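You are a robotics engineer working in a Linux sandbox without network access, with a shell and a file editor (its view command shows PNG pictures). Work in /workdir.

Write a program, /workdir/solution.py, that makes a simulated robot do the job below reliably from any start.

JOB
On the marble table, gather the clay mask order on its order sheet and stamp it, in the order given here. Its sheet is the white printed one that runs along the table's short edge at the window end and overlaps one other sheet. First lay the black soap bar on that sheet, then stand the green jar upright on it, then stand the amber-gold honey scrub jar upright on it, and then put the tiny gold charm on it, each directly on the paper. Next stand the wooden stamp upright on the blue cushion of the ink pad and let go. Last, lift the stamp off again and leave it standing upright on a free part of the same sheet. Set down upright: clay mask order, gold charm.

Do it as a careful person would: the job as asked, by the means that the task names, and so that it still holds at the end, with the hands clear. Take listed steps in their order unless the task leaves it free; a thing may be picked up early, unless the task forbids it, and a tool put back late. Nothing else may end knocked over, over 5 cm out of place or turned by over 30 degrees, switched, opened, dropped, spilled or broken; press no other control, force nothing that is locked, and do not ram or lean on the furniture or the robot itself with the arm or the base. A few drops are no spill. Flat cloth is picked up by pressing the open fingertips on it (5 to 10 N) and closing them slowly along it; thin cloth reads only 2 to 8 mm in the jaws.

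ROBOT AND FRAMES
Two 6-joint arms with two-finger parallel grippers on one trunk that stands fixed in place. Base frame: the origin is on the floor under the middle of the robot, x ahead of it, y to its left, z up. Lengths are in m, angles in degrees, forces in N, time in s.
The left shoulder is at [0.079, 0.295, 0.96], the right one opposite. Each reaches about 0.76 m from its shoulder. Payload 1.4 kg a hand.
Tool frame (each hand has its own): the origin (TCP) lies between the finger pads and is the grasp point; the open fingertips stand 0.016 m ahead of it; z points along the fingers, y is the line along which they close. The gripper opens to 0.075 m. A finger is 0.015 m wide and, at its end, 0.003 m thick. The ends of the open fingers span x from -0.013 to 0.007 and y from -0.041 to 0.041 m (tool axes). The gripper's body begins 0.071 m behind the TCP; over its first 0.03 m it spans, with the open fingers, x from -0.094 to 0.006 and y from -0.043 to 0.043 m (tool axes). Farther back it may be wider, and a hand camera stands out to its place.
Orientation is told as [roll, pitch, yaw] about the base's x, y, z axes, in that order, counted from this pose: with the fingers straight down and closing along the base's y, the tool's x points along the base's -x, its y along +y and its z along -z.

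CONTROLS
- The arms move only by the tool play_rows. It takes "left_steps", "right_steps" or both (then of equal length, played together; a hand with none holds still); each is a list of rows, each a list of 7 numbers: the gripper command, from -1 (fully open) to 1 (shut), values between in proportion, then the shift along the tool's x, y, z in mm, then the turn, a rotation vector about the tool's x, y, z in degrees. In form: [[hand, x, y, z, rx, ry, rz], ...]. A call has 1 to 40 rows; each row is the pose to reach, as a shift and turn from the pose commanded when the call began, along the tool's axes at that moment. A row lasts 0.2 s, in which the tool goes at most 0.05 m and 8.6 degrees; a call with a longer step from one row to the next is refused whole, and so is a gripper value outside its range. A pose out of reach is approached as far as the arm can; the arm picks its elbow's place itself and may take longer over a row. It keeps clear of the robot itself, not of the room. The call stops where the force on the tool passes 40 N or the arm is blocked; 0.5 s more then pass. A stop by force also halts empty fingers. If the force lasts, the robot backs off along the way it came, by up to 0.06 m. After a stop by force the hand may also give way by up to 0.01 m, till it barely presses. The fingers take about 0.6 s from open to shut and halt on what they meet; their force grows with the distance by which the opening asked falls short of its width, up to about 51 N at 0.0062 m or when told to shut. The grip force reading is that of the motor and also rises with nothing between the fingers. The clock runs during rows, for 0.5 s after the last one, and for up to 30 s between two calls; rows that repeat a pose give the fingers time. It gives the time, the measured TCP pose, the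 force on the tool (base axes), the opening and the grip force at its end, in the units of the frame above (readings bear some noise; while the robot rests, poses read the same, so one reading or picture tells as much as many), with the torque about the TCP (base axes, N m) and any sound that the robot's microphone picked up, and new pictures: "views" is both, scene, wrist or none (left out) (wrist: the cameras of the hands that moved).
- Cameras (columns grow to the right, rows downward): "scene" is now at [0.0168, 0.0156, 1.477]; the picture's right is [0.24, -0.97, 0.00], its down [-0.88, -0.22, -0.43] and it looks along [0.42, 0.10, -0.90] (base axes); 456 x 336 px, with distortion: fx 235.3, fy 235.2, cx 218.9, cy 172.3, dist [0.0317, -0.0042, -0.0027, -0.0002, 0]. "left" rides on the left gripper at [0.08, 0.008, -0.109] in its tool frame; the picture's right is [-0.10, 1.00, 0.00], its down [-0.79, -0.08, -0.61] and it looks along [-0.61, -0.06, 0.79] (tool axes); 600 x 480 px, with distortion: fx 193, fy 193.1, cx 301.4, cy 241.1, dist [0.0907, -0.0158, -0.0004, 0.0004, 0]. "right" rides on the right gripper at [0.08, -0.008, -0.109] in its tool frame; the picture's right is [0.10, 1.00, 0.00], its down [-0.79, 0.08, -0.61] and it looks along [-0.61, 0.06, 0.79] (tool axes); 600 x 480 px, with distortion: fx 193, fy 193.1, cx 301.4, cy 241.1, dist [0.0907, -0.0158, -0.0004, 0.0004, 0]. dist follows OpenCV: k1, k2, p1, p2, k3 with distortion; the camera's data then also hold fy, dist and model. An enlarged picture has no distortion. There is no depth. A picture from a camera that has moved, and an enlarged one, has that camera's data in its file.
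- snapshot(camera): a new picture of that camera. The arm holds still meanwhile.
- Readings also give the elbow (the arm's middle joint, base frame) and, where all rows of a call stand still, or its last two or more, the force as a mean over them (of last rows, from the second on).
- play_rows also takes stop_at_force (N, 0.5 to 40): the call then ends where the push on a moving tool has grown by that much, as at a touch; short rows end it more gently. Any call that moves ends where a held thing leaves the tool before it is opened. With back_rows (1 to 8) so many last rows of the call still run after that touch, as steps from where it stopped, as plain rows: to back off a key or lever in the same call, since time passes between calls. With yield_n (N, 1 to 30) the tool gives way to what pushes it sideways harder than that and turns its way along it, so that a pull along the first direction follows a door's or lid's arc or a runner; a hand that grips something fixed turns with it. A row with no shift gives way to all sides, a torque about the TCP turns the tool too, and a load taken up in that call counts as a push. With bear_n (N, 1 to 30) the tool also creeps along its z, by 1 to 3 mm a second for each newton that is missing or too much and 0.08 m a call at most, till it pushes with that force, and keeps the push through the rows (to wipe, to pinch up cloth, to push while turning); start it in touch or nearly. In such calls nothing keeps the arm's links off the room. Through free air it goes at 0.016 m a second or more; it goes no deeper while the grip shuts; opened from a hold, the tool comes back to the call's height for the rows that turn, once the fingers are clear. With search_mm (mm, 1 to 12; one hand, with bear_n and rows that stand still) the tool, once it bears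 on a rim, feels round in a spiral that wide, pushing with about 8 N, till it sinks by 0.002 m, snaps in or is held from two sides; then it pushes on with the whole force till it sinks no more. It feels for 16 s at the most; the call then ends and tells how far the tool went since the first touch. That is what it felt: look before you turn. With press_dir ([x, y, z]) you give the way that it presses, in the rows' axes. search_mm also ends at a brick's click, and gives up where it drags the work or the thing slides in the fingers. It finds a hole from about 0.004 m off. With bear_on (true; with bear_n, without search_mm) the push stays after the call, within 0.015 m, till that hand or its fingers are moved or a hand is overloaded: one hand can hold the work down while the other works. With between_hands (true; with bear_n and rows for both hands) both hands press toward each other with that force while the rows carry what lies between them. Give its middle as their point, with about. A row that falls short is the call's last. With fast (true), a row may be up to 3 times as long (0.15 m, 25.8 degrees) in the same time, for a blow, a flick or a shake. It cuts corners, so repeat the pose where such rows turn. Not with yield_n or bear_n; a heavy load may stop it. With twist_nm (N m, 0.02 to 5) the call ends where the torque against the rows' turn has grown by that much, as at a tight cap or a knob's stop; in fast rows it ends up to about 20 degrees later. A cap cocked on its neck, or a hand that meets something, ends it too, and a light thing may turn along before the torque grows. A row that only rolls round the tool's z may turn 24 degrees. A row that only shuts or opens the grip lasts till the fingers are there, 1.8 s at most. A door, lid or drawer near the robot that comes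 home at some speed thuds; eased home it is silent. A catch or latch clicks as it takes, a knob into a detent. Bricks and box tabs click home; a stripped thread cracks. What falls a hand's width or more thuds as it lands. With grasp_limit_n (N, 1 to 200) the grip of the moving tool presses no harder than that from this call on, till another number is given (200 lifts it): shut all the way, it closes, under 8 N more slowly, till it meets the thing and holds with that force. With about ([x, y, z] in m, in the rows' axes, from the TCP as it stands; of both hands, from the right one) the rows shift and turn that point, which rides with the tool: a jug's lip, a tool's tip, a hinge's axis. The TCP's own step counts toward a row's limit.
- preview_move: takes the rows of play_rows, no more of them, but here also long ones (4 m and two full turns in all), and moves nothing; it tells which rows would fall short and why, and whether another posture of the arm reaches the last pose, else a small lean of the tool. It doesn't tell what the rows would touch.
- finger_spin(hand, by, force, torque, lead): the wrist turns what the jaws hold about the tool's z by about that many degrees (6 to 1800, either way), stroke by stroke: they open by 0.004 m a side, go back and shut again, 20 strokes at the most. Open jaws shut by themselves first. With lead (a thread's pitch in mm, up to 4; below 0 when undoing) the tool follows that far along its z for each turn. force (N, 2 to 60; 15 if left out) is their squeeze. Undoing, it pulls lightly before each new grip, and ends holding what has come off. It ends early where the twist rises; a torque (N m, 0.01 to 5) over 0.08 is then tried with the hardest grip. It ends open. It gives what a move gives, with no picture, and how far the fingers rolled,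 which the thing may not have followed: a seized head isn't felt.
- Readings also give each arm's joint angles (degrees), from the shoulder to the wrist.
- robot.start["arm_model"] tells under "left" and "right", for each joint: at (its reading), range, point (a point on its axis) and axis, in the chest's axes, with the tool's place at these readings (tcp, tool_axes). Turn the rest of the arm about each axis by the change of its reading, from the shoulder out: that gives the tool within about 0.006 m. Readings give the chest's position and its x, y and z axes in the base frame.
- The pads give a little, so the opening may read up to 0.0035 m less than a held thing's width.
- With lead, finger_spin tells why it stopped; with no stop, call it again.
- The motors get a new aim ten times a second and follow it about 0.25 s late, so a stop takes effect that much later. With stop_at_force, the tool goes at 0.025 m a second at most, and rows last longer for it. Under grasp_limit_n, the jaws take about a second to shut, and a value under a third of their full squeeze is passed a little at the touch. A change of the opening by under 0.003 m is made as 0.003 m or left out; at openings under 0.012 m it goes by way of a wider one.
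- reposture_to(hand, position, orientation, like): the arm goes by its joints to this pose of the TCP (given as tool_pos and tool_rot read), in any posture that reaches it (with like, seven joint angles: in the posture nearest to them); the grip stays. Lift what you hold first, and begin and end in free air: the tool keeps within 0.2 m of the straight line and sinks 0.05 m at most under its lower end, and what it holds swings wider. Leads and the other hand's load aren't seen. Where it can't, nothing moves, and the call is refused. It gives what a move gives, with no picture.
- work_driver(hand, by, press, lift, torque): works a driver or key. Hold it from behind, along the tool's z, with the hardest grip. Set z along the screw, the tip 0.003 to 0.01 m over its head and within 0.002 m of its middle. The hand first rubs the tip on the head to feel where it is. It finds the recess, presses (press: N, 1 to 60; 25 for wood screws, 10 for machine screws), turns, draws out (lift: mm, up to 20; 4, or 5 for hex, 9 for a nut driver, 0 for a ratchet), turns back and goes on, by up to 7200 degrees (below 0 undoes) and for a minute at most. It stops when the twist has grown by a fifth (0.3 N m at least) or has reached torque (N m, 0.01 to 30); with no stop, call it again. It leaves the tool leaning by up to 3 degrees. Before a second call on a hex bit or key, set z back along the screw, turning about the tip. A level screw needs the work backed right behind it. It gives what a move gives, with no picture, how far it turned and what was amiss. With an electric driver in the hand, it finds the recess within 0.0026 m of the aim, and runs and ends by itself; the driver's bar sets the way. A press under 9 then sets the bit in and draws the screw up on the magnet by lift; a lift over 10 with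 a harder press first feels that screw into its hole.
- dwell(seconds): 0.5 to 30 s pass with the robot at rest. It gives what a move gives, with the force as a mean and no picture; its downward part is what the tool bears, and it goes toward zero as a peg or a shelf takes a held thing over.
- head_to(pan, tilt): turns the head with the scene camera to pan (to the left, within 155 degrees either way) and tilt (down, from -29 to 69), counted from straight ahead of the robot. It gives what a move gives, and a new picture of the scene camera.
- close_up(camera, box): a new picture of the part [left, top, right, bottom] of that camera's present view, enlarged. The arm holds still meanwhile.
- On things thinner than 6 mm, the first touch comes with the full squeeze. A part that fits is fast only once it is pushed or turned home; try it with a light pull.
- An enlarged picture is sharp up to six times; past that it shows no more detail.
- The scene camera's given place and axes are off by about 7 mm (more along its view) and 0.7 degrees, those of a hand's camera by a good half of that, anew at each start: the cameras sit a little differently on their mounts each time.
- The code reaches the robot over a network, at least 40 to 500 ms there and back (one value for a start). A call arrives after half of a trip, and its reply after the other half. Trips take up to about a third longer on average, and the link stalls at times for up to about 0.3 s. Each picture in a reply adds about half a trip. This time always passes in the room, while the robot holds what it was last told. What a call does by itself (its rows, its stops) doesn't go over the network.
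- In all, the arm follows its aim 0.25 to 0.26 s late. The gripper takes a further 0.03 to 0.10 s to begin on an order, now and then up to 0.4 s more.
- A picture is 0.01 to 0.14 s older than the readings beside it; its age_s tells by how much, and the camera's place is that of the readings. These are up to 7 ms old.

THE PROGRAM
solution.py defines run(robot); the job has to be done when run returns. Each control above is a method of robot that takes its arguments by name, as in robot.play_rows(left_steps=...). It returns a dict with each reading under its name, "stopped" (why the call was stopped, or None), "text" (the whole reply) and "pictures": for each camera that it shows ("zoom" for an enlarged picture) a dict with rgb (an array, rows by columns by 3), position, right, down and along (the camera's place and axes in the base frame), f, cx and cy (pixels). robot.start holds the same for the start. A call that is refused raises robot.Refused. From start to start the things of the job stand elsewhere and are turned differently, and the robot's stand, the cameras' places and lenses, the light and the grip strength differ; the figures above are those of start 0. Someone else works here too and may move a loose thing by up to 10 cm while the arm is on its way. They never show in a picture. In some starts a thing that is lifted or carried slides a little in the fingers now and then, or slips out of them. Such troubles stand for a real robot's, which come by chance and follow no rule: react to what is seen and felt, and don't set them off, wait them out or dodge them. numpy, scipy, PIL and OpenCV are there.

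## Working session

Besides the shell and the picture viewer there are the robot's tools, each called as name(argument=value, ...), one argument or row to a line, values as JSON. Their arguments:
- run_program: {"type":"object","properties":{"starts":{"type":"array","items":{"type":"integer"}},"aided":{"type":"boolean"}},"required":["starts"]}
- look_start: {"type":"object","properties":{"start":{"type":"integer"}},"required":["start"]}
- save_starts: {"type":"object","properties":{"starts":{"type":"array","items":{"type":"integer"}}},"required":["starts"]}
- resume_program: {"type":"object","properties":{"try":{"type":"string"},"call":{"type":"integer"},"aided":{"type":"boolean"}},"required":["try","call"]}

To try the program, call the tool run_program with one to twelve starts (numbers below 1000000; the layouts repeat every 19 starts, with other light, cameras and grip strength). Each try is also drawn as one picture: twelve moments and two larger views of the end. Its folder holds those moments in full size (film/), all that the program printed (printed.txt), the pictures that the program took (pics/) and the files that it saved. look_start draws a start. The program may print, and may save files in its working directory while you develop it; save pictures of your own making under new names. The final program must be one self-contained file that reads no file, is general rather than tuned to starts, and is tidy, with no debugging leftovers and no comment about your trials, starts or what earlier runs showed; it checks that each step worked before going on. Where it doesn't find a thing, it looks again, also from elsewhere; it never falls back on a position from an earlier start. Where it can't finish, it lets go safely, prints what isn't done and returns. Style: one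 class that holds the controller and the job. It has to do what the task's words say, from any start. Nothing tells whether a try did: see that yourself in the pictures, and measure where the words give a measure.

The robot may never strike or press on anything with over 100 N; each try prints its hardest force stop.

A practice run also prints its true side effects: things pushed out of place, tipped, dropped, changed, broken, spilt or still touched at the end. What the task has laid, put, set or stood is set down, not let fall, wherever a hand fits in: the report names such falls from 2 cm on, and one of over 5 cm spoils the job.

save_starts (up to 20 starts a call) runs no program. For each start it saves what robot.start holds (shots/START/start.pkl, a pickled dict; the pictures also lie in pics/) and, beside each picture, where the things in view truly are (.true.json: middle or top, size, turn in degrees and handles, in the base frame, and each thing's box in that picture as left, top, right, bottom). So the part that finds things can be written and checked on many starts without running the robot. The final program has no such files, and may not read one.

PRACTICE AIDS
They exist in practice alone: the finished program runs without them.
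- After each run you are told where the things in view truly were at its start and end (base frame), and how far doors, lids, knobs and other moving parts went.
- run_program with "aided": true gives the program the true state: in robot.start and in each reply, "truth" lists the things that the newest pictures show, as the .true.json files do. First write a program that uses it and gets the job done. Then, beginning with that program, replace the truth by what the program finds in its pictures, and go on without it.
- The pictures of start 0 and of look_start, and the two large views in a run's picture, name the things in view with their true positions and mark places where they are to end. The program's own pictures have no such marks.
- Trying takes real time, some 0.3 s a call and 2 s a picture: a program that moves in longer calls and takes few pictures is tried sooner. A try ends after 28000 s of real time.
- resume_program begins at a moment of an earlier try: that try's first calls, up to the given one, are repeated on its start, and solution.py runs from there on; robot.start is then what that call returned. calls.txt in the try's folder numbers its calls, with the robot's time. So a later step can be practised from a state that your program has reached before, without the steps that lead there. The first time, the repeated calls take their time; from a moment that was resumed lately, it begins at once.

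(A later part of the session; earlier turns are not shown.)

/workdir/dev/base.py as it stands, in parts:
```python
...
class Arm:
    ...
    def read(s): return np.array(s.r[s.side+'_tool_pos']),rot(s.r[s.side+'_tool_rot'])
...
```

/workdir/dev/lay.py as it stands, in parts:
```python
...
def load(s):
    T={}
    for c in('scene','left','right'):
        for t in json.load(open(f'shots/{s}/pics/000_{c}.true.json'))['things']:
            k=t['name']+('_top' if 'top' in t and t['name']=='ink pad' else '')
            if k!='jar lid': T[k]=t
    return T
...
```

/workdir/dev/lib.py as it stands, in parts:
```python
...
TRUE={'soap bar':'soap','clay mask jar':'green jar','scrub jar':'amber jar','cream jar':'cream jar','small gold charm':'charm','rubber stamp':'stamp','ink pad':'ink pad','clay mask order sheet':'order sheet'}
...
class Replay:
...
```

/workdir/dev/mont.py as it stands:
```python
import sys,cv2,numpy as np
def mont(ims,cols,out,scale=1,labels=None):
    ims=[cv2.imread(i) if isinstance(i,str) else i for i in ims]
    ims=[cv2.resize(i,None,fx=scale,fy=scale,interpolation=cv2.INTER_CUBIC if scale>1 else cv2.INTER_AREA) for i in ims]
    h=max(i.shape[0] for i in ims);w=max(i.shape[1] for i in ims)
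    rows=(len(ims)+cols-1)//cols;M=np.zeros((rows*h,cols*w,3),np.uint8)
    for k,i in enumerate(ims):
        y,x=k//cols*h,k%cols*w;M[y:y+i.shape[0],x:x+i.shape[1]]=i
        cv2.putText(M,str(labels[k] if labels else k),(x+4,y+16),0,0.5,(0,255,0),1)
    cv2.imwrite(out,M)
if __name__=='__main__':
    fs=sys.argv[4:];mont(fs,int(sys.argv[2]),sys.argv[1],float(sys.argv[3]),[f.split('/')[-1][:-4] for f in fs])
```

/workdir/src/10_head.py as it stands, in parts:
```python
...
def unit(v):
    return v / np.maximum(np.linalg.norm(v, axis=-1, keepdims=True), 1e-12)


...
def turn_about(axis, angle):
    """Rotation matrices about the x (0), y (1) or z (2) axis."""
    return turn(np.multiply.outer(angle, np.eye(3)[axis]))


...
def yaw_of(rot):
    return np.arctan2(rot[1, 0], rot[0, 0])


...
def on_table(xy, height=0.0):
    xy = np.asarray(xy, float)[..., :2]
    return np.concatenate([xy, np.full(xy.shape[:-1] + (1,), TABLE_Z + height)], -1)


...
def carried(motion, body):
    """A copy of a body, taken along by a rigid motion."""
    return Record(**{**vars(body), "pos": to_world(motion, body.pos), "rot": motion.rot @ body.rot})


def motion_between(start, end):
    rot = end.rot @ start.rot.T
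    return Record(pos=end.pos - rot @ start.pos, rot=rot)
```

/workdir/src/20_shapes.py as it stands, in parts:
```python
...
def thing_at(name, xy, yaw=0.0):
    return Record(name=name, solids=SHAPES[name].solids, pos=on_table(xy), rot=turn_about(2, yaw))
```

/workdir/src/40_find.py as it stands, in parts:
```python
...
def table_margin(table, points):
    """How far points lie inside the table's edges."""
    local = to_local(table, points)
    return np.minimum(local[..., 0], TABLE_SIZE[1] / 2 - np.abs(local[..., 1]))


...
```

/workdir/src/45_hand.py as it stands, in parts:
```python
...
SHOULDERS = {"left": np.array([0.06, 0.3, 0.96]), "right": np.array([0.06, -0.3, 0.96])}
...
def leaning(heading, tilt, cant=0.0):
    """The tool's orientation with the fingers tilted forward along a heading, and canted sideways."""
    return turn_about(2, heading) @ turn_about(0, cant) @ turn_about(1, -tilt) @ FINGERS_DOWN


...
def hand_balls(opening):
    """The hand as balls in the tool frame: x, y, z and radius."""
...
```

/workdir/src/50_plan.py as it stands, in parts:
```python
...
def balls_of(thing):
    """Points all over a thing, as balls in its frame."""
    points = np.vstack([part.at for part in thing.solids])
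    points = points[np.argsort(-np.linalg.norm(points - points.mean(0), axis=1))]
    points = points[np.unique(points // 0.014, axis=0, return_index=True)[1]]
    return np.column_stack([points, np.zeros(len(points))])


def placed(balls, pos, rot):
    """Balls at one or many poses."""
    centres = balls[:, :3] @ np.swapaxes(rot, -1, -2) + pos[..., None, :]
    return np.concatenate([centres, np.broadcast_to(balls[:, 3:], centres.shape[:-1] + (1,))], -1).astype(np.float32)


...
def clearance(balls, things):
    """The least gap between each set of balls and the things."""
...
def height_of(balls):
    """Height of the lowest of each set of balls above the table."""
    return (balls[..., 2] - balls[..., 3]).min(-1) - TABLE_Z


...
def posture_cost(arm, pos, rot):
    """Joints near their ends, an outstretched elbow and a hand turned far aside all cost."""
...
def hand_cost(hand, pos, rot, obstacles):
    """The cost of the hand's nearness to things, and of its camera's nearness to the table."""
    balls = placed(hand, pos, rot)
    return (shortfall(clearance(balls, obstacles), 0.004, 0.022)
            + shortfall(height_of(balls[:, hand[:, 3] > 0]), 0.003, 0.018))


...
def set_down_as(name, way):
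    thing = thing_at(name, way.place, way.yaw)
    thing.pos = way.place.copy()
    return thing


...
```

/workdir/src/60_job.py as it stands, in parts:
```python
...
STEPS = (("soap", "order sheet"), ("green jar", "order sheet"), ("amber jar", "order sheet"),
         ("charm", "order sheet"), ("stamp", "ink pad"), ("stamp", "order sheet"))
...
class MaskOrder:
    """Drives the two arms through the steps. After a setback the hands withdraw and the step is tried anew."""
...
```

run_program(
  starts=[73,74,75,76,77,78,79,80],
  aided=true,
)

```text
start 73: the program ran to its end; ended at 1262 s after 728 calls; force stops 0; side effects: none; picture: runs/048_start73/film.png
truly, at the start (base frame, m): soap bar middle [0.66, -0.23, 0.772], turned -27.0 degrees; clay mask order sheet middle [0.599, 0.056, 0.76], its own corners [[0.571, 0.236, 0.76], [0.42, 0.09, 0.76], [0.626, -0.123, 0.76], [0.777, 0.022, 0.76]], 100% lying open; clay mask jar middle [0.495, -0.056, 0.784], turned -135.0 degrees; scrub jar middle [0.431, 0.007, 0.786], turned -135.0 degrees; rubber stamp middle [0.438, 0.149, 0.798], turned -132.0 degrees; ink pad top [0.343, 0.278, 0.774], turned -177.0 degrees; jar lid middle [0.431, 0.007, 0.809], turned -135.0 degrees; ink pad middle [0.345, 0.242, 0.768], turned -177.0 degrees; jar lid middle [0.495, -0.056, 0.805], turned -135.0 degrees; jar lid middle [0.491, 0.371, 0.807], turned -120.0 degrees; cream jar middle [0.491, 0.371, 0.785], turned -120.0 degrees
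truly, at the end (base frame, m): soap bar middle [0.62, -0.037, 0.772], turned 38.0 degrees; clay mask order sheet middle [0.593, 0.056, 0.76], its own corners [[0.562, 0.235, 0.76], [0.414, 0.086, 0.76], [0.625, -0.123, 0.76], [0.773, 0.026, 0.76]], 100% lying open; clay mask jar middle [0.562, 0.019, 0.785], turned -144.0 degrees; scrub jar middle [0.56, 0.157, 0.787], turned -104.0 degrees; small gold charm middle [0.513, 0.023, 0.77], turned 41.0 degrees; rubber stamp middle [0.501, 0.098, 0.799], turned 178.0 degrees; ink pad top [0.343, 0.278, 0.774], turned -177.0 degrees; ink pad middle [0.345, 0.242, 0.768], turned -177.0 degrees; jar lid middle [0.491, 0.371, 0.807], turned -120.0 degrees; cream jar middle [0.491, 0.371, 0.785], turned -120.0 degrees

start 74: the program ran to its end; ended at 1236 s after 715 calls; force stops 0; side effects: none; picture: runs/048_start74/film.png
truly, at the start (base frame, m): soap bar middle [0.671, -0.217, 0.772], turned 64.0 degrees; clay mask order sheet middle [0.563, 0.092, 0.76], its own corners [[0.536, 0.272, 0.76], [0.385, 0.126, 0.76], [0.591, -0.088, 0.76], [0.742, 0.058, 0.76]], 100% lying open; clay mask jar middle [0.46, -0.021, 0.784], turned -135.0 degrees; scrub jar middle [0.396, 0.043, 0.786], turned -135.0 degrees; small gold charm middle [0.525, -0.097, 0.769], turned 46.0 degrees; rubber stamp middle [0.403, 0.303, 0.798], turned -22.0 degrees; ink pad top [0.283, 0.21, 0.774], turned -46.0 degrees; ink pad middle [0.309, 0.235, 0.768], turned -46.0 degrees; jar lid middle [0.396, 0.043, 0.809], turned -135.0 degrees; jar lid middle [0.46, -0.021, 0.805], turned -135.0 degrees; jar lid middle [0.456, 0.407, 0.807], turned -120.0 degrees; cream jar middle [0.456, 0.407, 0.785], turned -120.0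 degrees
truly, at the end (base frame, m): soap bar middle [0.57, 0.006, 0.772], turned 42.0 degrees; clay mask order sheet middle [0.559, 0.094, 0.76], its own corners [[0.533, 0.273, 0.76], [0.381, 0.129, 0.76], [0.585, -0.086, 0.76], [0.737, 0.058, 0.76]], 100% lying open; clay mask jar middle [0.527, 0.058, 0.785], turned -125.0 degrees; scrub jar middle [0.528, 0.198, 0.787], turned -121.0 degrees; small gold charm middle [0.415, 0.124, 0.77], turned 97.0 degrees; rubber stamp middle [0.479, 0.13, 0.799], turned 6.0 degrees; ink pad top [0.283, 0.21, 0.774], turned -46.0 degrees; jar lid middle [0.456, 0.407, 0.807], turned -120.0 degrees; cream jar middle [0.456, 0.407, 0.785], turned -120.0 degrees; ink pad middle [0.309, 0.235, 0.768], turned -46.0 degrees
Setback: the right arm didn't get there: stopped in row 4 (right hand): the held thing left the tool; the commanded pose is now the measured one.

start 75: the program ran to its end; ended at 1321 s after 737 calls; force stops 0; side effects: none; picture: runs/048_start75/film.png
truly, at the start (base frame, m): soap bar middle [0.528, -0.204, 0.772], turned -104.0 degrees; clay mask order sheet middle [0.663, 0.016, 0.76], its own corners [[0.771, 0.163, 0.76], [0.561, 0.167, 0.76], [0.555, -0.13, 0.76], [0.765, -0.134, 0.76]], 100% lying open; clay mask jar middle [0.51, 0.01, 0.784], turned 180.0 degrees; scrub jar middle [0.51, 0.1, 0.786], turned 180.0 degrees; small gold charm middle [0.546, -0.103, 0.769], turned -133.0 degrees; rubber stamp middle [0.661, 0.315, 0.798], turned 21.0 degrees; ink pad top [0.5, 0.292, 0.774], turned -89.0 degrees; jar lid middle [0.51, 0.1, 0.809], turned -180.0 degrees; ink pad middle [0.536, 0.293, 0.768], turned -89.0 degrees; jar lid middle [0.51, 0.01, 0.805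], turned 180.0 degrees
truly, at the end (base frame, m): soap bar middle [0.617, -0.026, 0.772], turned -98.0 degrees; clay mask order sheet middle [0.66, 0.01, 0.76], its own corners [[0.755, 0.165, 0.76], [0.545, 0.151, 0.76], [0.565, -0.144, 0.77], [0.774, -0.131, 0.76]], 100% lying open; clay mask jar middle [0.598, 0.065, 0.785], turned -154.0 degrees; scrub jar middle [0.709, 0.111, 0.787], turned -144.0 degrees; small gold charm middle [0.622, -0.114, 0.77], turned -158.0 degrees; rubber stamp middle [0.641, 0.107, 0.799], turned 124.0 degrees; ink pad top [0.5, 0.292, 0.774], turned -89.0 degrees; ink pad middle [0.536, 0.293, 0.768], turned -89.0 degrees

start 76: the program ran to its end; ended at 1675 s after 767 calls; force stops 0; side effects: none; picture: runs/048_start76/film.png
truly, at the start (base frame, m): soap bar middle [0.608, -0.16, 0.772], turned -173.0 degrees; clay mask order sheet middle [0.563, 0.092, 0.76], its own corners [[0.536, 0.271, 0.76], [0.385, 0.126, 0.76], [0.591, -0.088, 0.76], [0.742, 0.058, 0.76]], 100% lying open; clay mask jar middle [0.46, -0.021, 0.784], turned -135.0 degrees; scrub jar middle [0.396, 0.042, 0.786], turned -135.0 degrees; small gold charm middle [0.663, -0.045, 0.769], turned -175.0 degrees; rubber stamp middle [0.45, 0.252, 0.798], turned -35.0 degrees; ink pad top [0.347, 0.137, 0.774], turned 53.0 degrees; ink pad middle [0.318, 0.158, 0.768], turned 53.0 degrees; jar lid middle [0.396, 0.042, 0.809], turned -135.0 degrees; jar lid middle [0.46, -0.021, 0.805], turned -135.0 degrees; jar lid middle [0.456, 0.407, 0.807], turned -120.0 degrees; cream jar middle [0.456, 0.407, 0.785], turned -120.0 degrees
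truly, at the end (base frame, m): soap bar middle [0.592, 0.006, 0.772], turned -154.0 degrees; clay mask order sheet middle [0.576, 0.104, 0.76], its own corners [[0.593, 0.285, 0.76], [0.412, 0.179, 0.76], [0.559, -0.077, 0.76], [0.741, 0.027, 0.76]], 100% lying open; clay mask jar middle [0.542, 0.067, 0.785], turned -138.0 degrees; scrub jar middle [0.566, 0.21, 0.787], turned -133.0 degrees; small gold charm middle [0.669, -0.045, 0.769], turned 109.0 degrees; rubber stamp middle [0.505, 0.193, 0.799], turned -139.0 degrees; ink pad top [0.347, 0.137, 0.774], turned 53.0 degrees; jar lid middle [0.456, 0.407, 0.807], turned -120.0 degrees; cream jar middle [0.456, 0.407, 0.785], turned -120.0 degrees; ink pad middle [0.318, 0.158, 0.768], turned 53.0 degrees
Setback: there is no way to bring the charm to the order sheet.

start 77: the program ran to its end; ended at 1409 s after 732 calls; force stops 0; side effects: none; picture: runs/048_start77/film.png
truly, at the start (base frame, m): soap bar middle [0.74, -0.298, 0.772], turned -162.0 degrees; clay mask order sheet middle [0.634, 0.021, 0.76], its own corners [[0.607, 0.201, 0.76], [0.455, 0.055, 0.76], [0.662, -0.159, 0.76], [0.813, -0.013, 0.76]], 100% lying open; clay mask jar middle [0.53, -0.092, 0.784], turned -135.0 degrees; scrub jar middle [0.467, -0.028, 0.786], turned -135.0 degrees; rubber stamp middle [0.494, 0.236, 0.798], turned 134.0 degrees; ink pad top [0.351, 0.147, 0.774], turned -87.0 degrees; ink pad middle [0.387, 0.149, 0.768], turned -87.0 degrees; jar lid middle [0.467, -0.028, 0.809], turned -135.0 degrees; jar lid middle [0.527, 0.336, 0.807], turned -120.0 degrees; cream jar middle [0.527, 0.336, 0.785], turned -120.0 degrees; jar lid middle [0.53, -0.092, 0.805], turned -135.0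 degrees
truly, at the end (base frame, m): soap bar middle [0.663, -0.081, 0.772], turned -144.0 degrees; clay mask order sheet middle [0.634, 0.021, 0.76], its own corners [[0.608, 0.201, 0.76], [0.455, 0.057, 0.76], [0.66, -0.159, 0.76], [0.812, -0.014, 0.76]], 100% lying open; clay mask jar middle [0.602, -0.014, 0.785], turned -145.0 degrees; scrub jar middle [0.605, 0.124, 0.787], turned -118.0 degrees; small gold charm middle [0.504, 0.064, 0.77], turned -179.0 degrees; rubber stamp middle [0.552, 0.064, 0.799], turned 94.0 degrees; ink pad top [0.351, 0.147, 0.774], turned -87.0 degrees; jar lid middle [0.527, 0.336, 0.807], turned -120.0 degrees; cream jar middle [0.527, 0.336, 0.785], turned -120.0 degrees; ink pad middle [0.387, 0.148, 0.768], turned -87.0 degrees

start 78: the program ran to its end; ended at 1032 s after 580 calls; force stops 0; side effects: none; picture: runs/048_start78/film.png
truly, at the start (base frame, m): soap bar middle [0.664, -0.206, 0.772], turned -65.0 degrees; clay mask order sheet middle [0.599, 0.056, 0.76], its own corners [[0.571, 0.236, 0.76], [0.42, 0.09, 0.76], [0.626, -0.123, 0.76], [0.777, 0.022, 0.76]], 100% lying open; clay mask jar middle [0.495, -0.056, 0.784], turned -135.0 degrees; scrub jar middle [0.431, 0.007, 0.786], turned -135.0 degrees; small gold charm middle [0.573, -0.119, 0.769], turned 159.0 degrees; ink pad top [0.335, 0.134, 0.774], turned -139.0 degrees; ink pad middle [0.359, 0.106, 0.768], turned -139.0 degrees; jar lid middle [0.431, 0.007, 0.809], turned -135.0 degrees; jar lid middle [0.495, -0.056, 0.805], turned -135.0 degrees; jar lid middle [0.491, 0.371, 0.807], turned -120.0 degrees; cream jar middle [0.491, 0.371, 0.785], turned -120.0 degrees
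truly, at the end (base frame, m): soap bar middle [0.717, -0.226, 0.772], turned -60.0 degrees; clay mask order sheet middle [0.586, 0.047, 0.76], its own corners [[0.547, 0.224, 0.76], [0.405, 0.07, 0.76], [0.624, -0.131, 0.76], [0.766, 0.024, 0.76]], 100% lying open; clay mask jar middle [0.495, -0.057, 0.784], turned -135.0 degrees; scrub jar middle [0.431, 0.007, 0.786], turned -135.0 degrees; small gold charm middle [0.538, 0.032, 0.77], turned 117.0 degrees; rubber stamp middle [0.513, 0.135, 0.799], turned -107.0 degrees; ink pad top [0.335, 0.129, 0.774], turned -144.0 degrees; jar lid middle [0.491, 0.371, 0.807], turned -120.0 degrees; cream jar middle [0.491, 0.371, 0.785], turned -120.0 degrees
Setback: the soap is not where it was.
Setback: there is no way to bring the soap to the order sheet.
Setback: there is no way to bring the soap to the order sheet.
Setback: there is no way to bring the soap to the order sheet.
Setback: there is no way to bring the soap to the order sheet.

start 79: the program crashed; ended at 865 s after 429 calls; force stops 0; side effects: none; picture: runs/048_start79/film.png
truly, at the start (base frame, m): soap bar middle [0.72, -0.178, 0.772], turned 8.0 degrees; clay mask order sheet middle [0.634, 0.092, 0.76], its own corners [[0.607, 0.271, 0.76], [0.455, 0.126, 0.76], [0.662, -0.088, 0.76], [0.813, 0.058, 0.76]], 100% lying open; clay mask jar middle [0.53, -0.021, 0.784], turned -135.0 degrees; scrub jar middle [0.467, 0.042, 0.786], turned -135.0 degrees; rubber stamp middle [0.449, 0.303, 0.798], turned 62.0 degrees; ink pad top [0.371, 0.23, 0.774], turned -145.0 degrees; ink pad middle [0.392, 0.201, 0.768], turned -145.0 degrees; jar lid middle [0.467, 0.042, 0.809], turned -135.0 degrees; jar lid middle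 [0.527, 0.407, 0.807], turned -120.0 degrees; cream jar middle [0.527, 0.407, 0.785], turned -120.0 degrees; jar lid middle [0.53, -0.021, 0.805], turned -135.0 degrees
truly, at the end (base frame, m): soap bar middle [0.642, 0.006, 0.772], turned 49.0 degrees; clay mask order sheet middle [0.633, 0.092, 0.76], its own corners [[0.609, 0.272, 0.76], [0.455, 0.129, 0.76], [0.657, -0.088, 0.76], [0.811, 0.054, 0.76]], 100% lying open; clay mask jar middle [0.535, 0.13, 0.785], turned -130.0 degrees; scrub jar middle [0.605, 0.192, 0.787], turned -119.0 degrees; rubber stamp middle [0.576, 0.086, 0.799], turned 34.0 degrees; ink pad top [0.37, 0.23, 0.774], turned -145.0 degrees; jar lid middle [0.527, 0.407, 0.807], turned -120.0 degrees; cream jar middle [0.527, 0.407, 0.785], turned -120.0 degrees; ink pad middle [0.391, 0.201, 0.768], turned -145.0 degrees
home the fingers shut to 1 mm on the charm
Traceback (most recent call last):
  File "solution.py", line 1497, in run
    def run(robot): Exp(robot).run()
                    ~~~~~~~~~~~~~~^^
  File "solution.py", line 1436, in run
    self.work()
    ~~~~~~~~~^^
  File "solution.py", line 1488, in work
    if name=='charm' and s.stands_on('charm','order sheet'): s.go_home()
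                                                             ~~~~~~~~~^^
  File "solution.py", line 1479, in go_home
    ways=Record(**{key:np.concatenate([vars(w)[key] for w in found]) for key in vars(found[0])});way=subset(ways,ways.cost.argmin())
                                                                                     ~~~~~^^^
IndexError: list index out of range

start 80: the program ran to its end; ended at 1390 s after 684 calls; force stops 0; side effects: none; picture: runs/048_start80/film.png
truly, at the start (base frame, m): soap bar middle [0.656, -0.261, 0.772], turned 16.0 degrees; clay mask order sheet middle [0.599, -0.014, 0.76], its own corners [[0.571, 0.165, 0.76], [0.42, 0.02, 0.76], [0.626, -0.194, 0.76], [0.777, -0.048, 0.76]], 100% lying open; clay mask jar middle [0.495, -0.127, 0.784], turned -135.0 degrees; scrub jar middle [0.431, -0.064, 0.786], turned -135.0 degrees; small gold charm middle [0.591, -0.211, 0.769], turned 27.0 degrees; rubber stamp middle [0.44, 0.136, 0.798], turned 131.0 degrees; ink pad top [0.286, 0.147, 0.774], turned -149.0 degrees; ink pad middle [0.304, 0.116, 0.768], turned -149.0 degrees; jar lid middle [0.431, -0.064, 0.809], turned -135.0 degrees; jar lid middle [0.491, 0.301, 0.807], turned -120.0 degrees; cream jar middle [0.491, 0.301, 0.785], turned -120.0 degrees; jar lid middle [0.495, -0.127, 0.805], turned -135.0 degrees
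truly, at the end (base frame, m): soap bar middle [0.626, -0.107, 0.772], turned -28.0 degrees; clay mask order sheet middle [0.6, -0.015, 0.76], its own corners [[0.572, 0.165, 0.76], [0.421, 0.019, 0.762], [0.627, -0.194, 0.76], [0.778, -0.049, 0.76]], 100% lying open; clay mask jar middle [0.553, -0.03, 0.785], turned -117.0 degrees; scrub jar middle [0.568, 0.088, 0.787], turned -122.0 degrees; small gold charm middle [0.618, -0.199, 0.769], turned 17.0 degrees; rubber stamp middle [0.49, 0.031, 0.799], turned -133.0 degrees; ink pad top [0.286, 0.147, 0.774], turned -149.0 degrees; jar lid middle [0.491, 0.301, 0.807], turned -120.0 degrees; cream jar middle [0.491, 0.301, 0.785], turned -120.0 degrees; ink pad middle [0.304, 0.116, 0.768], turned -149.0 degrees
```

```bash
cd /workdir; python3 dev/expsum.py 048 | cut -c1-220; for s in 76 78; do cat runs/048_start$s/printed.txt; done
```

```text
048_start73 5 stamp B sheet 2 (pick 0) tilt 0 gap 0 moved 7 heldtilt 2 [6.8, 0.6, -0.2]
048_start74 5 stamp B sheet 8 (pick 0) tilt 0 gap 0 moved 3 heldtilt 1 [6.2, 0.5, 0.2]
048_start74 12 charm C sheet 8 (pick 0) tilt 0 gap 1 moved 7 heldtilt 21 [6.1, 0.0]
048_start74 13 charm B sheet 12 (pick 0) tilt 0 gap 0 moved 7 heldtilt 1 [5.4, -0.1, 0.1]
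048_start75 11 charm B sheet 10 (pick 0) tilt 3 gap -1 moved 5 heldtilt 0 [5.4, 0.3, 0.3]
048_start76 4 stamp the order sheet is not where it was
048_start76 5 stamp the amber jar is not where it was
048_start76 7 stamp the order sheet is not where it was
048_start76 9 charm the order sheet is not where it was
048_start76 13 charm the order sheet is not where it was
048_start77 7 stamp B sheet 0 (pick 0) tilt 0 gap 2 moved 6 heldtilt 6 [6.9, -0.3, -0.6]
048_start78 3 stamp the order sheet is not where it was
048_start78 5 stamp the order sheet is not where it was
048_start78 7 stamp the order sheet is not where it was
048_start78 10 charm C sheet 13 (pick 8) tilt 0 gap 0 moved 9 heldtilt 2 [3.1, 1.1]
048_start79 2 stamp C sheet 0 (pick 0) tilt 0 gap 5 moved 8 heldtilt 1 [11.9, 3.7]
048_start79 8 charm there is no way to bring the charm to the order sheet
048_start80 2 stamp the order sheet is not where it was
048_start80 8 charm the fingers shut to 0 mm on the charm
048_start80 9 charm B sheet 0 (pick 3) tilt 7 gap 0 moved 2 heldtilt 3 [7.4, -0.0, -0.0]
048_start80 10 charm C sheet 0 (pick 0) tilt 5 gap 2 moved 0 heldtilt 2 [10.9, 1.3]
048_start80 11 charm B sheet 0 (pick 0) tilt 5 gap 0 moved 2 heldtilt 1 [8.4, 0.2, -0.4]
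048_start80 12 charm C sheet 0 (pick 0) tilt 4 gap 0 moved 1 heldtilt 0 [6.2, -0.2]
048_start80 13 charm the fingers shut to 0 mm on the charm
('charm', 'B') 18 sheet mean 1.7 >4: 2 >8: 2 max 12 | tilt>3: 2 | gap [-1.  0.  0.  0.] | moved [1.4 3.6 7.3] | est-gap sd 1.5 mean 0.7
('charm', 'C') 20 sheet mean 1.6 >4: 2 >8: 2 max 13 | tilt>3: 2 | gap [-1.   0.   2.1  4. ] | moved [1.4 3.2 8.6] | est-gap sd 1.4 mean 0.1
('stamp', 'B') 27 sheet mean 0.6 >4: 1 >8: 1 max 8 | tilt>3: 0 | gap [0. 0. 1. 2.] | moved [2.  3.3 7. ] | est-gap sd 0.9 mean -0.3
('stamp', 'C') 30 sheet mean 0.1 >4: 0 >8: 0 max 1 | tilt>3: 0 | gap [0. 2. 5. 6.] | moved [1.7 4.3 8.2] | est-gap sd 0.7 mean -0.7
Setback: there is no way to bring the charm to the order sheet.
Setback: the soap is not where it was.
Setback: there is no way to bring the soap to the order sheet.
Setback: there is no way to bring the soap to the order sheet.
Setback: there is no way to bring the soap to the order sheet.
Setback: there is no way to bring the soap to the order sheet.
```

```bash
cd /workdir; cat > dev/states.py <<'E'
exec(open('/workdir/dev/lib.py').read())
out={}
class Stop(Exception): pass
class D(MaskOrder):
    def plan(s,steps): raise Stop
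for run in sorted(glob.glob('/workdir/runs/039_*')+glob.glob('/workdir/runs/040_*')+glob.glob('/workdir/runs/045_*')):
    n=int(run.split('start')[1])
    J=D(Replay(run.split('/')[-1]))
    try: J.run();print(n,'no plan')
    except Stop: out[n]={k:v for k,v in vars(J).items() if k not in('robot','reading')}
    except AssertionError: print(n,'diverged')
pickle.dump(out,open('/workdir/dev/states.pkl','wb'));print(len(out))
E
time python3 dev/states.py
```

```text
38 diverged
39 diverged
40 diverged
41 diverged
42 diverged
43 diverged
44 diverged
45 diverged
46 diverged
47 diverged
48 diverged
49 diverged
50 diverged
51 diverged
52 diverged
53 diverged
54 diverged
55 diverged
56 diverged
57 diverged
10
real	1m55.691s
user	1m56.390s
sys	0m4.612s
```

```bash
cd /workdir; cat > dev/worlds.py <<'E'
import copy
_S=pickle.load(open('/workdir/dev/states.pkl','rb'))
def sheet_pose(t):
    c=np.array(t['own_corners']);x=unit(c[0]-c[1]);return Record(pos=on_table(c.mean(0)),rot=turn_about(2,np.arctan2(x[1],x[0])))
def first_truth(run):
    log=pickle.load(open(f'/workdir/runs/{run}/log.pkl','rb'));T={}
    for n,kw,r in log[:30]:
        for t in r.get('truth',[]):
            if t['name']!='ink pad' or 'top' in t: T.setdefault(t['name'],t)
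    return T
import os
if not os.path.exists('/workdir/dev/truths.pkl'):
    pickle.dump({int(r.split('start')[1]):first_truth(r.split('/')[-1]) for r in sorted(glob.glob('/workdir/runs/039_*')+glob.glob('/workdir/runs/040_*')+glob.glob('/workdir/runs/045_*'))},open('/workdir/dev/truths.pkl','wb'))
_T=pickle.load(open('/workdir/dev/truths.pkl','rb'))
def world(n,seed=0):
    J=MaskOrder.__new__(MaskOrder);base=copy.deepcopy(_S[58]);vars(J).update(base);T=_T[n]
    m=motion_between(sheet_pose(_T[58]['clay mask order sheet']),sheet_pose(T['clay mask order sheet']))
    J.table=carried(m,J.table);J.sheets=[carried(m,s) for s in J.sheets];J.mat=carried(m,J.mat);J.clutter=[carried(m,c) for c in J.clutter]
    J.things={TRUE[k]:thing_at(TRUE[k],t.get('top',t.get('centre')),np.radians(t['yaw'])) for k,t in T.items() if k in TRUE and 'sheet' not in k}
    J.arms=copy.deepcopy(_S[58+seed%10]['arms']);J.random=np.random.default_rng(seed)
    return J
def shove(J,name,rng,turn_sd=0.25):
    th=J.things[name];others=[t for k,t in J.things.items() if k!=name]+J.clutter
    for _ in range(200):
        a=rng.uniform(0,2*np.pi);d=rng.uniform(0.03,0.1);t=thing_at(name,th.pos[:2]+d*np.array([np.cos(a),np.sin(a)]),yaw_of(th.rot)+rng.normal(0,turn_sd))
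        b=placed(balls_of(t),t.pos,t.rot)
        if table_margin(J.table,b[:,:3]).min()>0.01 and clearance(b,others)>0.005: J.things[name]=t;return True
E
cat > dev/feas.py <<'E'
exec(open('/workdir/dev/lib.py').read());exec(open('/workdir/dev/worlds.py').read())
import collections
rng=np.random.default_rng(int(sys.argv[1]));C=collections.Counter();bad=[]
for n in range(38,57):
    J0=world(n,n)
    for k,(name,onto) in enumerate(STEPS):
        for rep in range(3):
          for who in ([name] if onto!='ink pad' else [name,onto]) if k<5 else []:
            J=copy.copy(J0);J.things=dict(J0.things);shove(J,who,rng)
            w=J.plan([(name,onto)]);C[who,'n']+=1
            if w is None: C[who,'none']+=1;bad.append((n,k,who,J));print(n,who,J.things[who].pos[:2].round(3),round(np.degrees(yaw_of(J.things[who].rot))),flush=True)
        w=J0.plan(STEPS[k:k+3]) or J0.plan(STEPS[k:k+1])
        if w is None: print('BASE none',n,name);J0.things.pop(name);continue
        J0.things[name]=set_down_as(name,w)
print(sorted(C.items()));pickle.dump([(n,k,who,vars(J)) for n,k,who,J in bad],open(f'/workdir/dev/bad{sys.argv[1]}.pkl','wb'))
E
(time python3 dev/feas.py 1 > /tmp/f1.txt 2>&1 &  python3 dev/feas.py 2 > /tmp/f2.txt 2>&1; wait); cat /tmp/f1.txt /tmp/f2.txt
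```

```text
38 charm [ 0.744 -0.011] 176
38 charm [ 0.626 -0.008] -168
40 soap [ 0.68  -0.179] -75
40 soap [ 0.737 -0.223] -78
40 soap [ 0.689 -0.163] -76
42 charm [ 0.637 -0.172] 6
46 soap [ 0.777 -0.299] -75
50 soap [ 0.679 -0.193] 84
50 soap [ 0.757 -0.245] 60
51 soap [ 0.686 -0.278] -85
53 soap [ 0.729 -0.261] -106
53 soap [ 0.689 -0.14 ] -98
54 soap [ 0.702 -0.199] -66
54 charm [ 0.761 -0.147] 56
[(('amber jar', 'n'), 57), (('charm', 'n'), 57), (('charm', 'none'), 4), (('green jar', 'n'), 57), (('ink pad', 'n'), 57), (('soap', 'n'), 57), (('soap', 'none'), 10), (('stamp', 'n'), 57)]
40 soap [ 0.727 -0.146] -48
41 soap [ 0.787 -0.208] 2
44 charm [ 0.656 -0.068] 101
46 soap [ 0.718 -0.162] -50
50 soap [ 0.759 -0.251] 43
53 soap [ 0.722 -0.164] -106
54 charm [ 0.746 -0.107] 66
55 soap [ 0.74  -0.235] 82
56 charm [ 0.57 -0.07] -118
[(('amber jar', 'n'), 57), (('charm', 'n'), 57), (('charm', 'none'), 3), (('green jar', 'n'), 57), (('ink pad', 'n'), 57), (('soap', 'n'), 57), (('soap', 'none'), 6), (('stamp', 'n'), 57)]
real	5m4.547s
user	4m50.314s
sys	0m9.632s
```

```bash
cd /workdir; grep -H "" runs/03[5-9]*/printed.txt runs/04*/printed.txt 2>/dev/null | grep -e "not where" -e "left the tool" -e "no way" | sed 's/runs.//; s/.printed.txt:Setback://' | cut -c1-100 | uniq -c; cat > /tmp/reach.py <<'E'
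exec(open('/workdir/dev/lib.py').read())
arm=Record(side='right',errors=np.zeros(15));hand=hand_balls(0.075)
for off in (0,20,30,40,50,60,70,90):
    best={}
    for cant in (0,-8,8,-12,12):
      for d in np.arange(0.5,0.8,0.005):
        tilt=np.radians(np.arange(-15,56,1.0));rot=leaning(np.full_like(tilt,np.radians(off)),tilt,np.full_like(tilt,np.radians(cant)))
        pos=np.tile(on_table(SHOULDERS['right'][:2]+[d,0],0.012),(len(tilt),1))
        pos[:,2]+=np.maximum(0.005-height_of(placed(hand[hand[:,3]==0],pos,rot)),0)
        c=posture_cost(arm,pos,rot)+hand_cost(hand,pos,rot,[])
        if np.isfinite(c).any(): best[cant]=(round(d,3),int(np.degrees(tilt[c.argmin()])))
    print(off,{k:(float(a),b) for k,(a,b) in best.items()})
E
python3 /tmp/reach.py
```

```text
      3 036_start28/printed.txt:RuntimeError('the soap is not where it was') 12/2 8/11 9/12 9/13d-2,-6
      4 036_start29/printed.txt:RuntimeError('the soap is not where it was') 2/2 1/1 0/0 0/0d1,0
      1 036_start32/printed.txt:RuntimeError('the right arm stopped: stopped in row 4 (right hand): the held
      2 037_start28/printed.txt:RuntimeError('the soap is not where it was')
      1 039_start43 the right arm stopped: stopped in row 6 (right hand): the held thing left the tool; the 
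      1 039_start43 the charm is not where it was.
      1 040_start49 the soap is not where it was.
      1 044_start159 the right arm didn't get there: stopped in row 5 (right hand): the held thing left the 
      1 046_start73 the order sheet is not where it was.
      1 047_start73 the right arm didn't get there: stopped in row 6 (right hand): the held thing left the t
      5 047_start73 the order sheet is not where it was.
      1 048_start74 the right arm didn't get there: stopped in row 4 (right hand): the held thing left the t
      1 048_start76 there is no way to bring the charm to the order sheet.
      1 048_start78 the soap is not where it was.
      4 048_start78 there is no way to bring the soap to the order sheet.
0 {0: (0.69, 52), -8: (0.695, 54), 8: (0.695, 54), -12: (0.695, 54), 12: (0.695, 54)}
20 {0: (0.68, 52), -8: (0.695, 54), 8: (0.68, 55), -12: (0.7, 55), 12: (0.675, 55)}
30 {0: (0.67, 53), -8: (0.69, 55), 8: (0.66, 54), -12: (0.695, 55), 12: (0.655, 55)}
40 {0: (0.655, 53), -8: (0.675, 55), 8: (0.64, 55), -12: (0.685, 55), 12: (0.63, 54)}
50 {0: (0.63, 52), -8: (0.655, 54), 8: (0.615, 55), -12: (0.665, 54), 12: (0.6, 54)}
60 {0: (0.6, 51), -8: (0.63, 53), 8: (0.58, 55), -12: (0.645, 55), 12: (0.565, 55)}
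70 {0: (0.57, 53), -8: (0.6, 54), 8: (0.54, 54), -12: (0.61, 51), 12: (0.525, 55)}
90 {0: (0.52, 0), -8: (0.555, 11), -12: (0.57, 11)}
```

```bash
cd /workdir; grep -h PLAN runs/039_*/notes.txt runs/040_*/notes.txt runs/045_*/notes.txt | awk '{c=0;for(i=1;i<=NF;i++) if($i=="cost") c=$(i+1); if(c>4.5) print}' ; grep PLAN runs/039_start38/notes.txt runs/040_start57/notes.txt; cat > /tmp/l0.py <<'E'
exec(open('/workdir/dev/lib.py').read());exec(open('/workdir/dev/worlds.py').read())
for seed in range(10):
    J=world(38,seed);out=[]
    for k,(name,onto) in enumerate(STEPS[:4]):
        w=J.plan(STEPS[k:])
        if w is None: out.append('NONE');break
        out.append(f"{name[:5]} {w.side[0]} {w.cost:.1f} {(w.place[:2]*1000).round()}")
        J.things[name]=set_down_as(name,w)
    print(seed,out,flush=True)
E
python3 /tmp/l0.py
```

```text
[21] PLAN soap right cost 9.4 tilt 44 to [619.13 -39.41]
[21] PLAN soap right cost 14.3 tilt 52 to [617.97 -36.95]
[21] PLAN soap right cost 6.1 tilt 45 to [623.07 -45.66]
[30] PLAN soap right cost 4.7 tilt 33 to [622.91 -57.68]
[21] PLAN soap right cost 9.0 tilt 50 to [638.84 -55.81]
[21] PLAN soap right cost 6.8 tilt 45 to [607.33 -78.41]
[21] PLAN soap right cost 5.4 tilt 49 to [650.64 -82.29]
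[28] PLAN soap right cost 11.2 tilt 44 to [646.02 -59.  ]
[28] PLAN soap right cost 14.9 tilt 52 to [619.29 -28.66]
runs/039_start38/notes.txt:[23] PLAN soap right cost 2.3 tilt 44 to [599.78 -10.15]
runs/039_start38/notes.txt:[53] PLAN green jar left cost 0.4 tilt 22 to [540.97  48.75]
runs/039_start38/notes.txt:[80] PLAN amber jar left cost 0.7 tilt 15 to [534.76 193.11]
runs/039_start38/notes.txt:[107] PLAN charm right cost 1.6 tilt 46 to [473.62  83.73]
runs/039_start38/notes.txt:[143] PLAN stamp left cost 2.8 tilt 8 to [352.98 137.86]
runs/039_start38/notes.txt:[169] PLAN stamp left cost 0.4 tilt 5 to [457.46 134.92]
runs/040_start57/notes.txt:[21] PLAN soap right cost 2.1 tilt 33 to [477.23 122.62]
runs/040_start57/notes.txt:[51] PLAN green jar left cost 0.4 tilt 24 to [527.29  53.64]
runs/040_start57/notes.txt:[77] PLAN amber jar left cost 1.2 tilt 33 to [537.89 197.74]
runs/040_start57/notes.txt:[103] PLAN charm right cost 0.5 tilt 45 to [619.47 -24.11]
runs/040_start57/notes.txt:[131] PLAN stamp left cost 2.8 tilt 8 to [346.85 133.14]
runs/040_start57/notes.txt:[157] PLAN stamp left cost 1.2 tilt 33 to [578.19   2.29]
0 ['soap r 2.7 [591.  -7.]', 'green l 0.4 [533.  53.]', 'amber l 0.7 [527. 198.]', 'charm r 2.1 [475. 147.]']
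1 ['soap r 2.5 [575.  10.]', 'green l 0.4 [525.  62.]', 'amber l 0.7 [527. 198.]', 'charm r 1.2 [457.  97.]']
2 ['soap r 2.3 [575.  10.]', 'green l 0.6 [525.  62.]', 'amber l 0.8 [527. 198.]', 'charm r 1.3 [475. 147.]']
3 ['soap r 2.9 [475. 114.]', 'green l 0.3 [533.  53.]', 'amber l 0.9 [536. 206.]', 'charm r 0.6 [617. -16.]']
4 ['soap r 2.2 [475. 130.]', 'green l 0.4 [525.  62.]', 'amber l 1.2 [536. 206.]', 'charm r 0.6 [617. -16.]']
5 ['soap r 2.1 [591.  -7.]', 'green l 0.5 [541.  45.]', 'amber l 0.8 [518. 189.]', 'charm r 1.4 [474.  97.]']
6 ['soap r 2.4 [566.  19.]', 'green l 0.4 [508.  79.]', 'amber l 0.8 [536. 206.]', 'charm r 1.7 [432. 106.]']
7 ['soap r 2.2 [475. 130.]', 'green l 0.4 [533.  53.]', 'amber l 1.2 [536. 206.]', 'charm r 0.7 [617. -16.]']
8 ['soap r 2.8 [591.  -7.]', 'green l 0.4 [491.  96.]', 'amber l 0.8 [518. 189.]', 'charm r 2.3 [524.  28.]']
9 ['soap r 2.3 [475. 130.]', 'green l 0.4 [533.  53.]', 'amber l 1.1 [536. 206.]', 'charm r 0.6 [617. -16.]']
```

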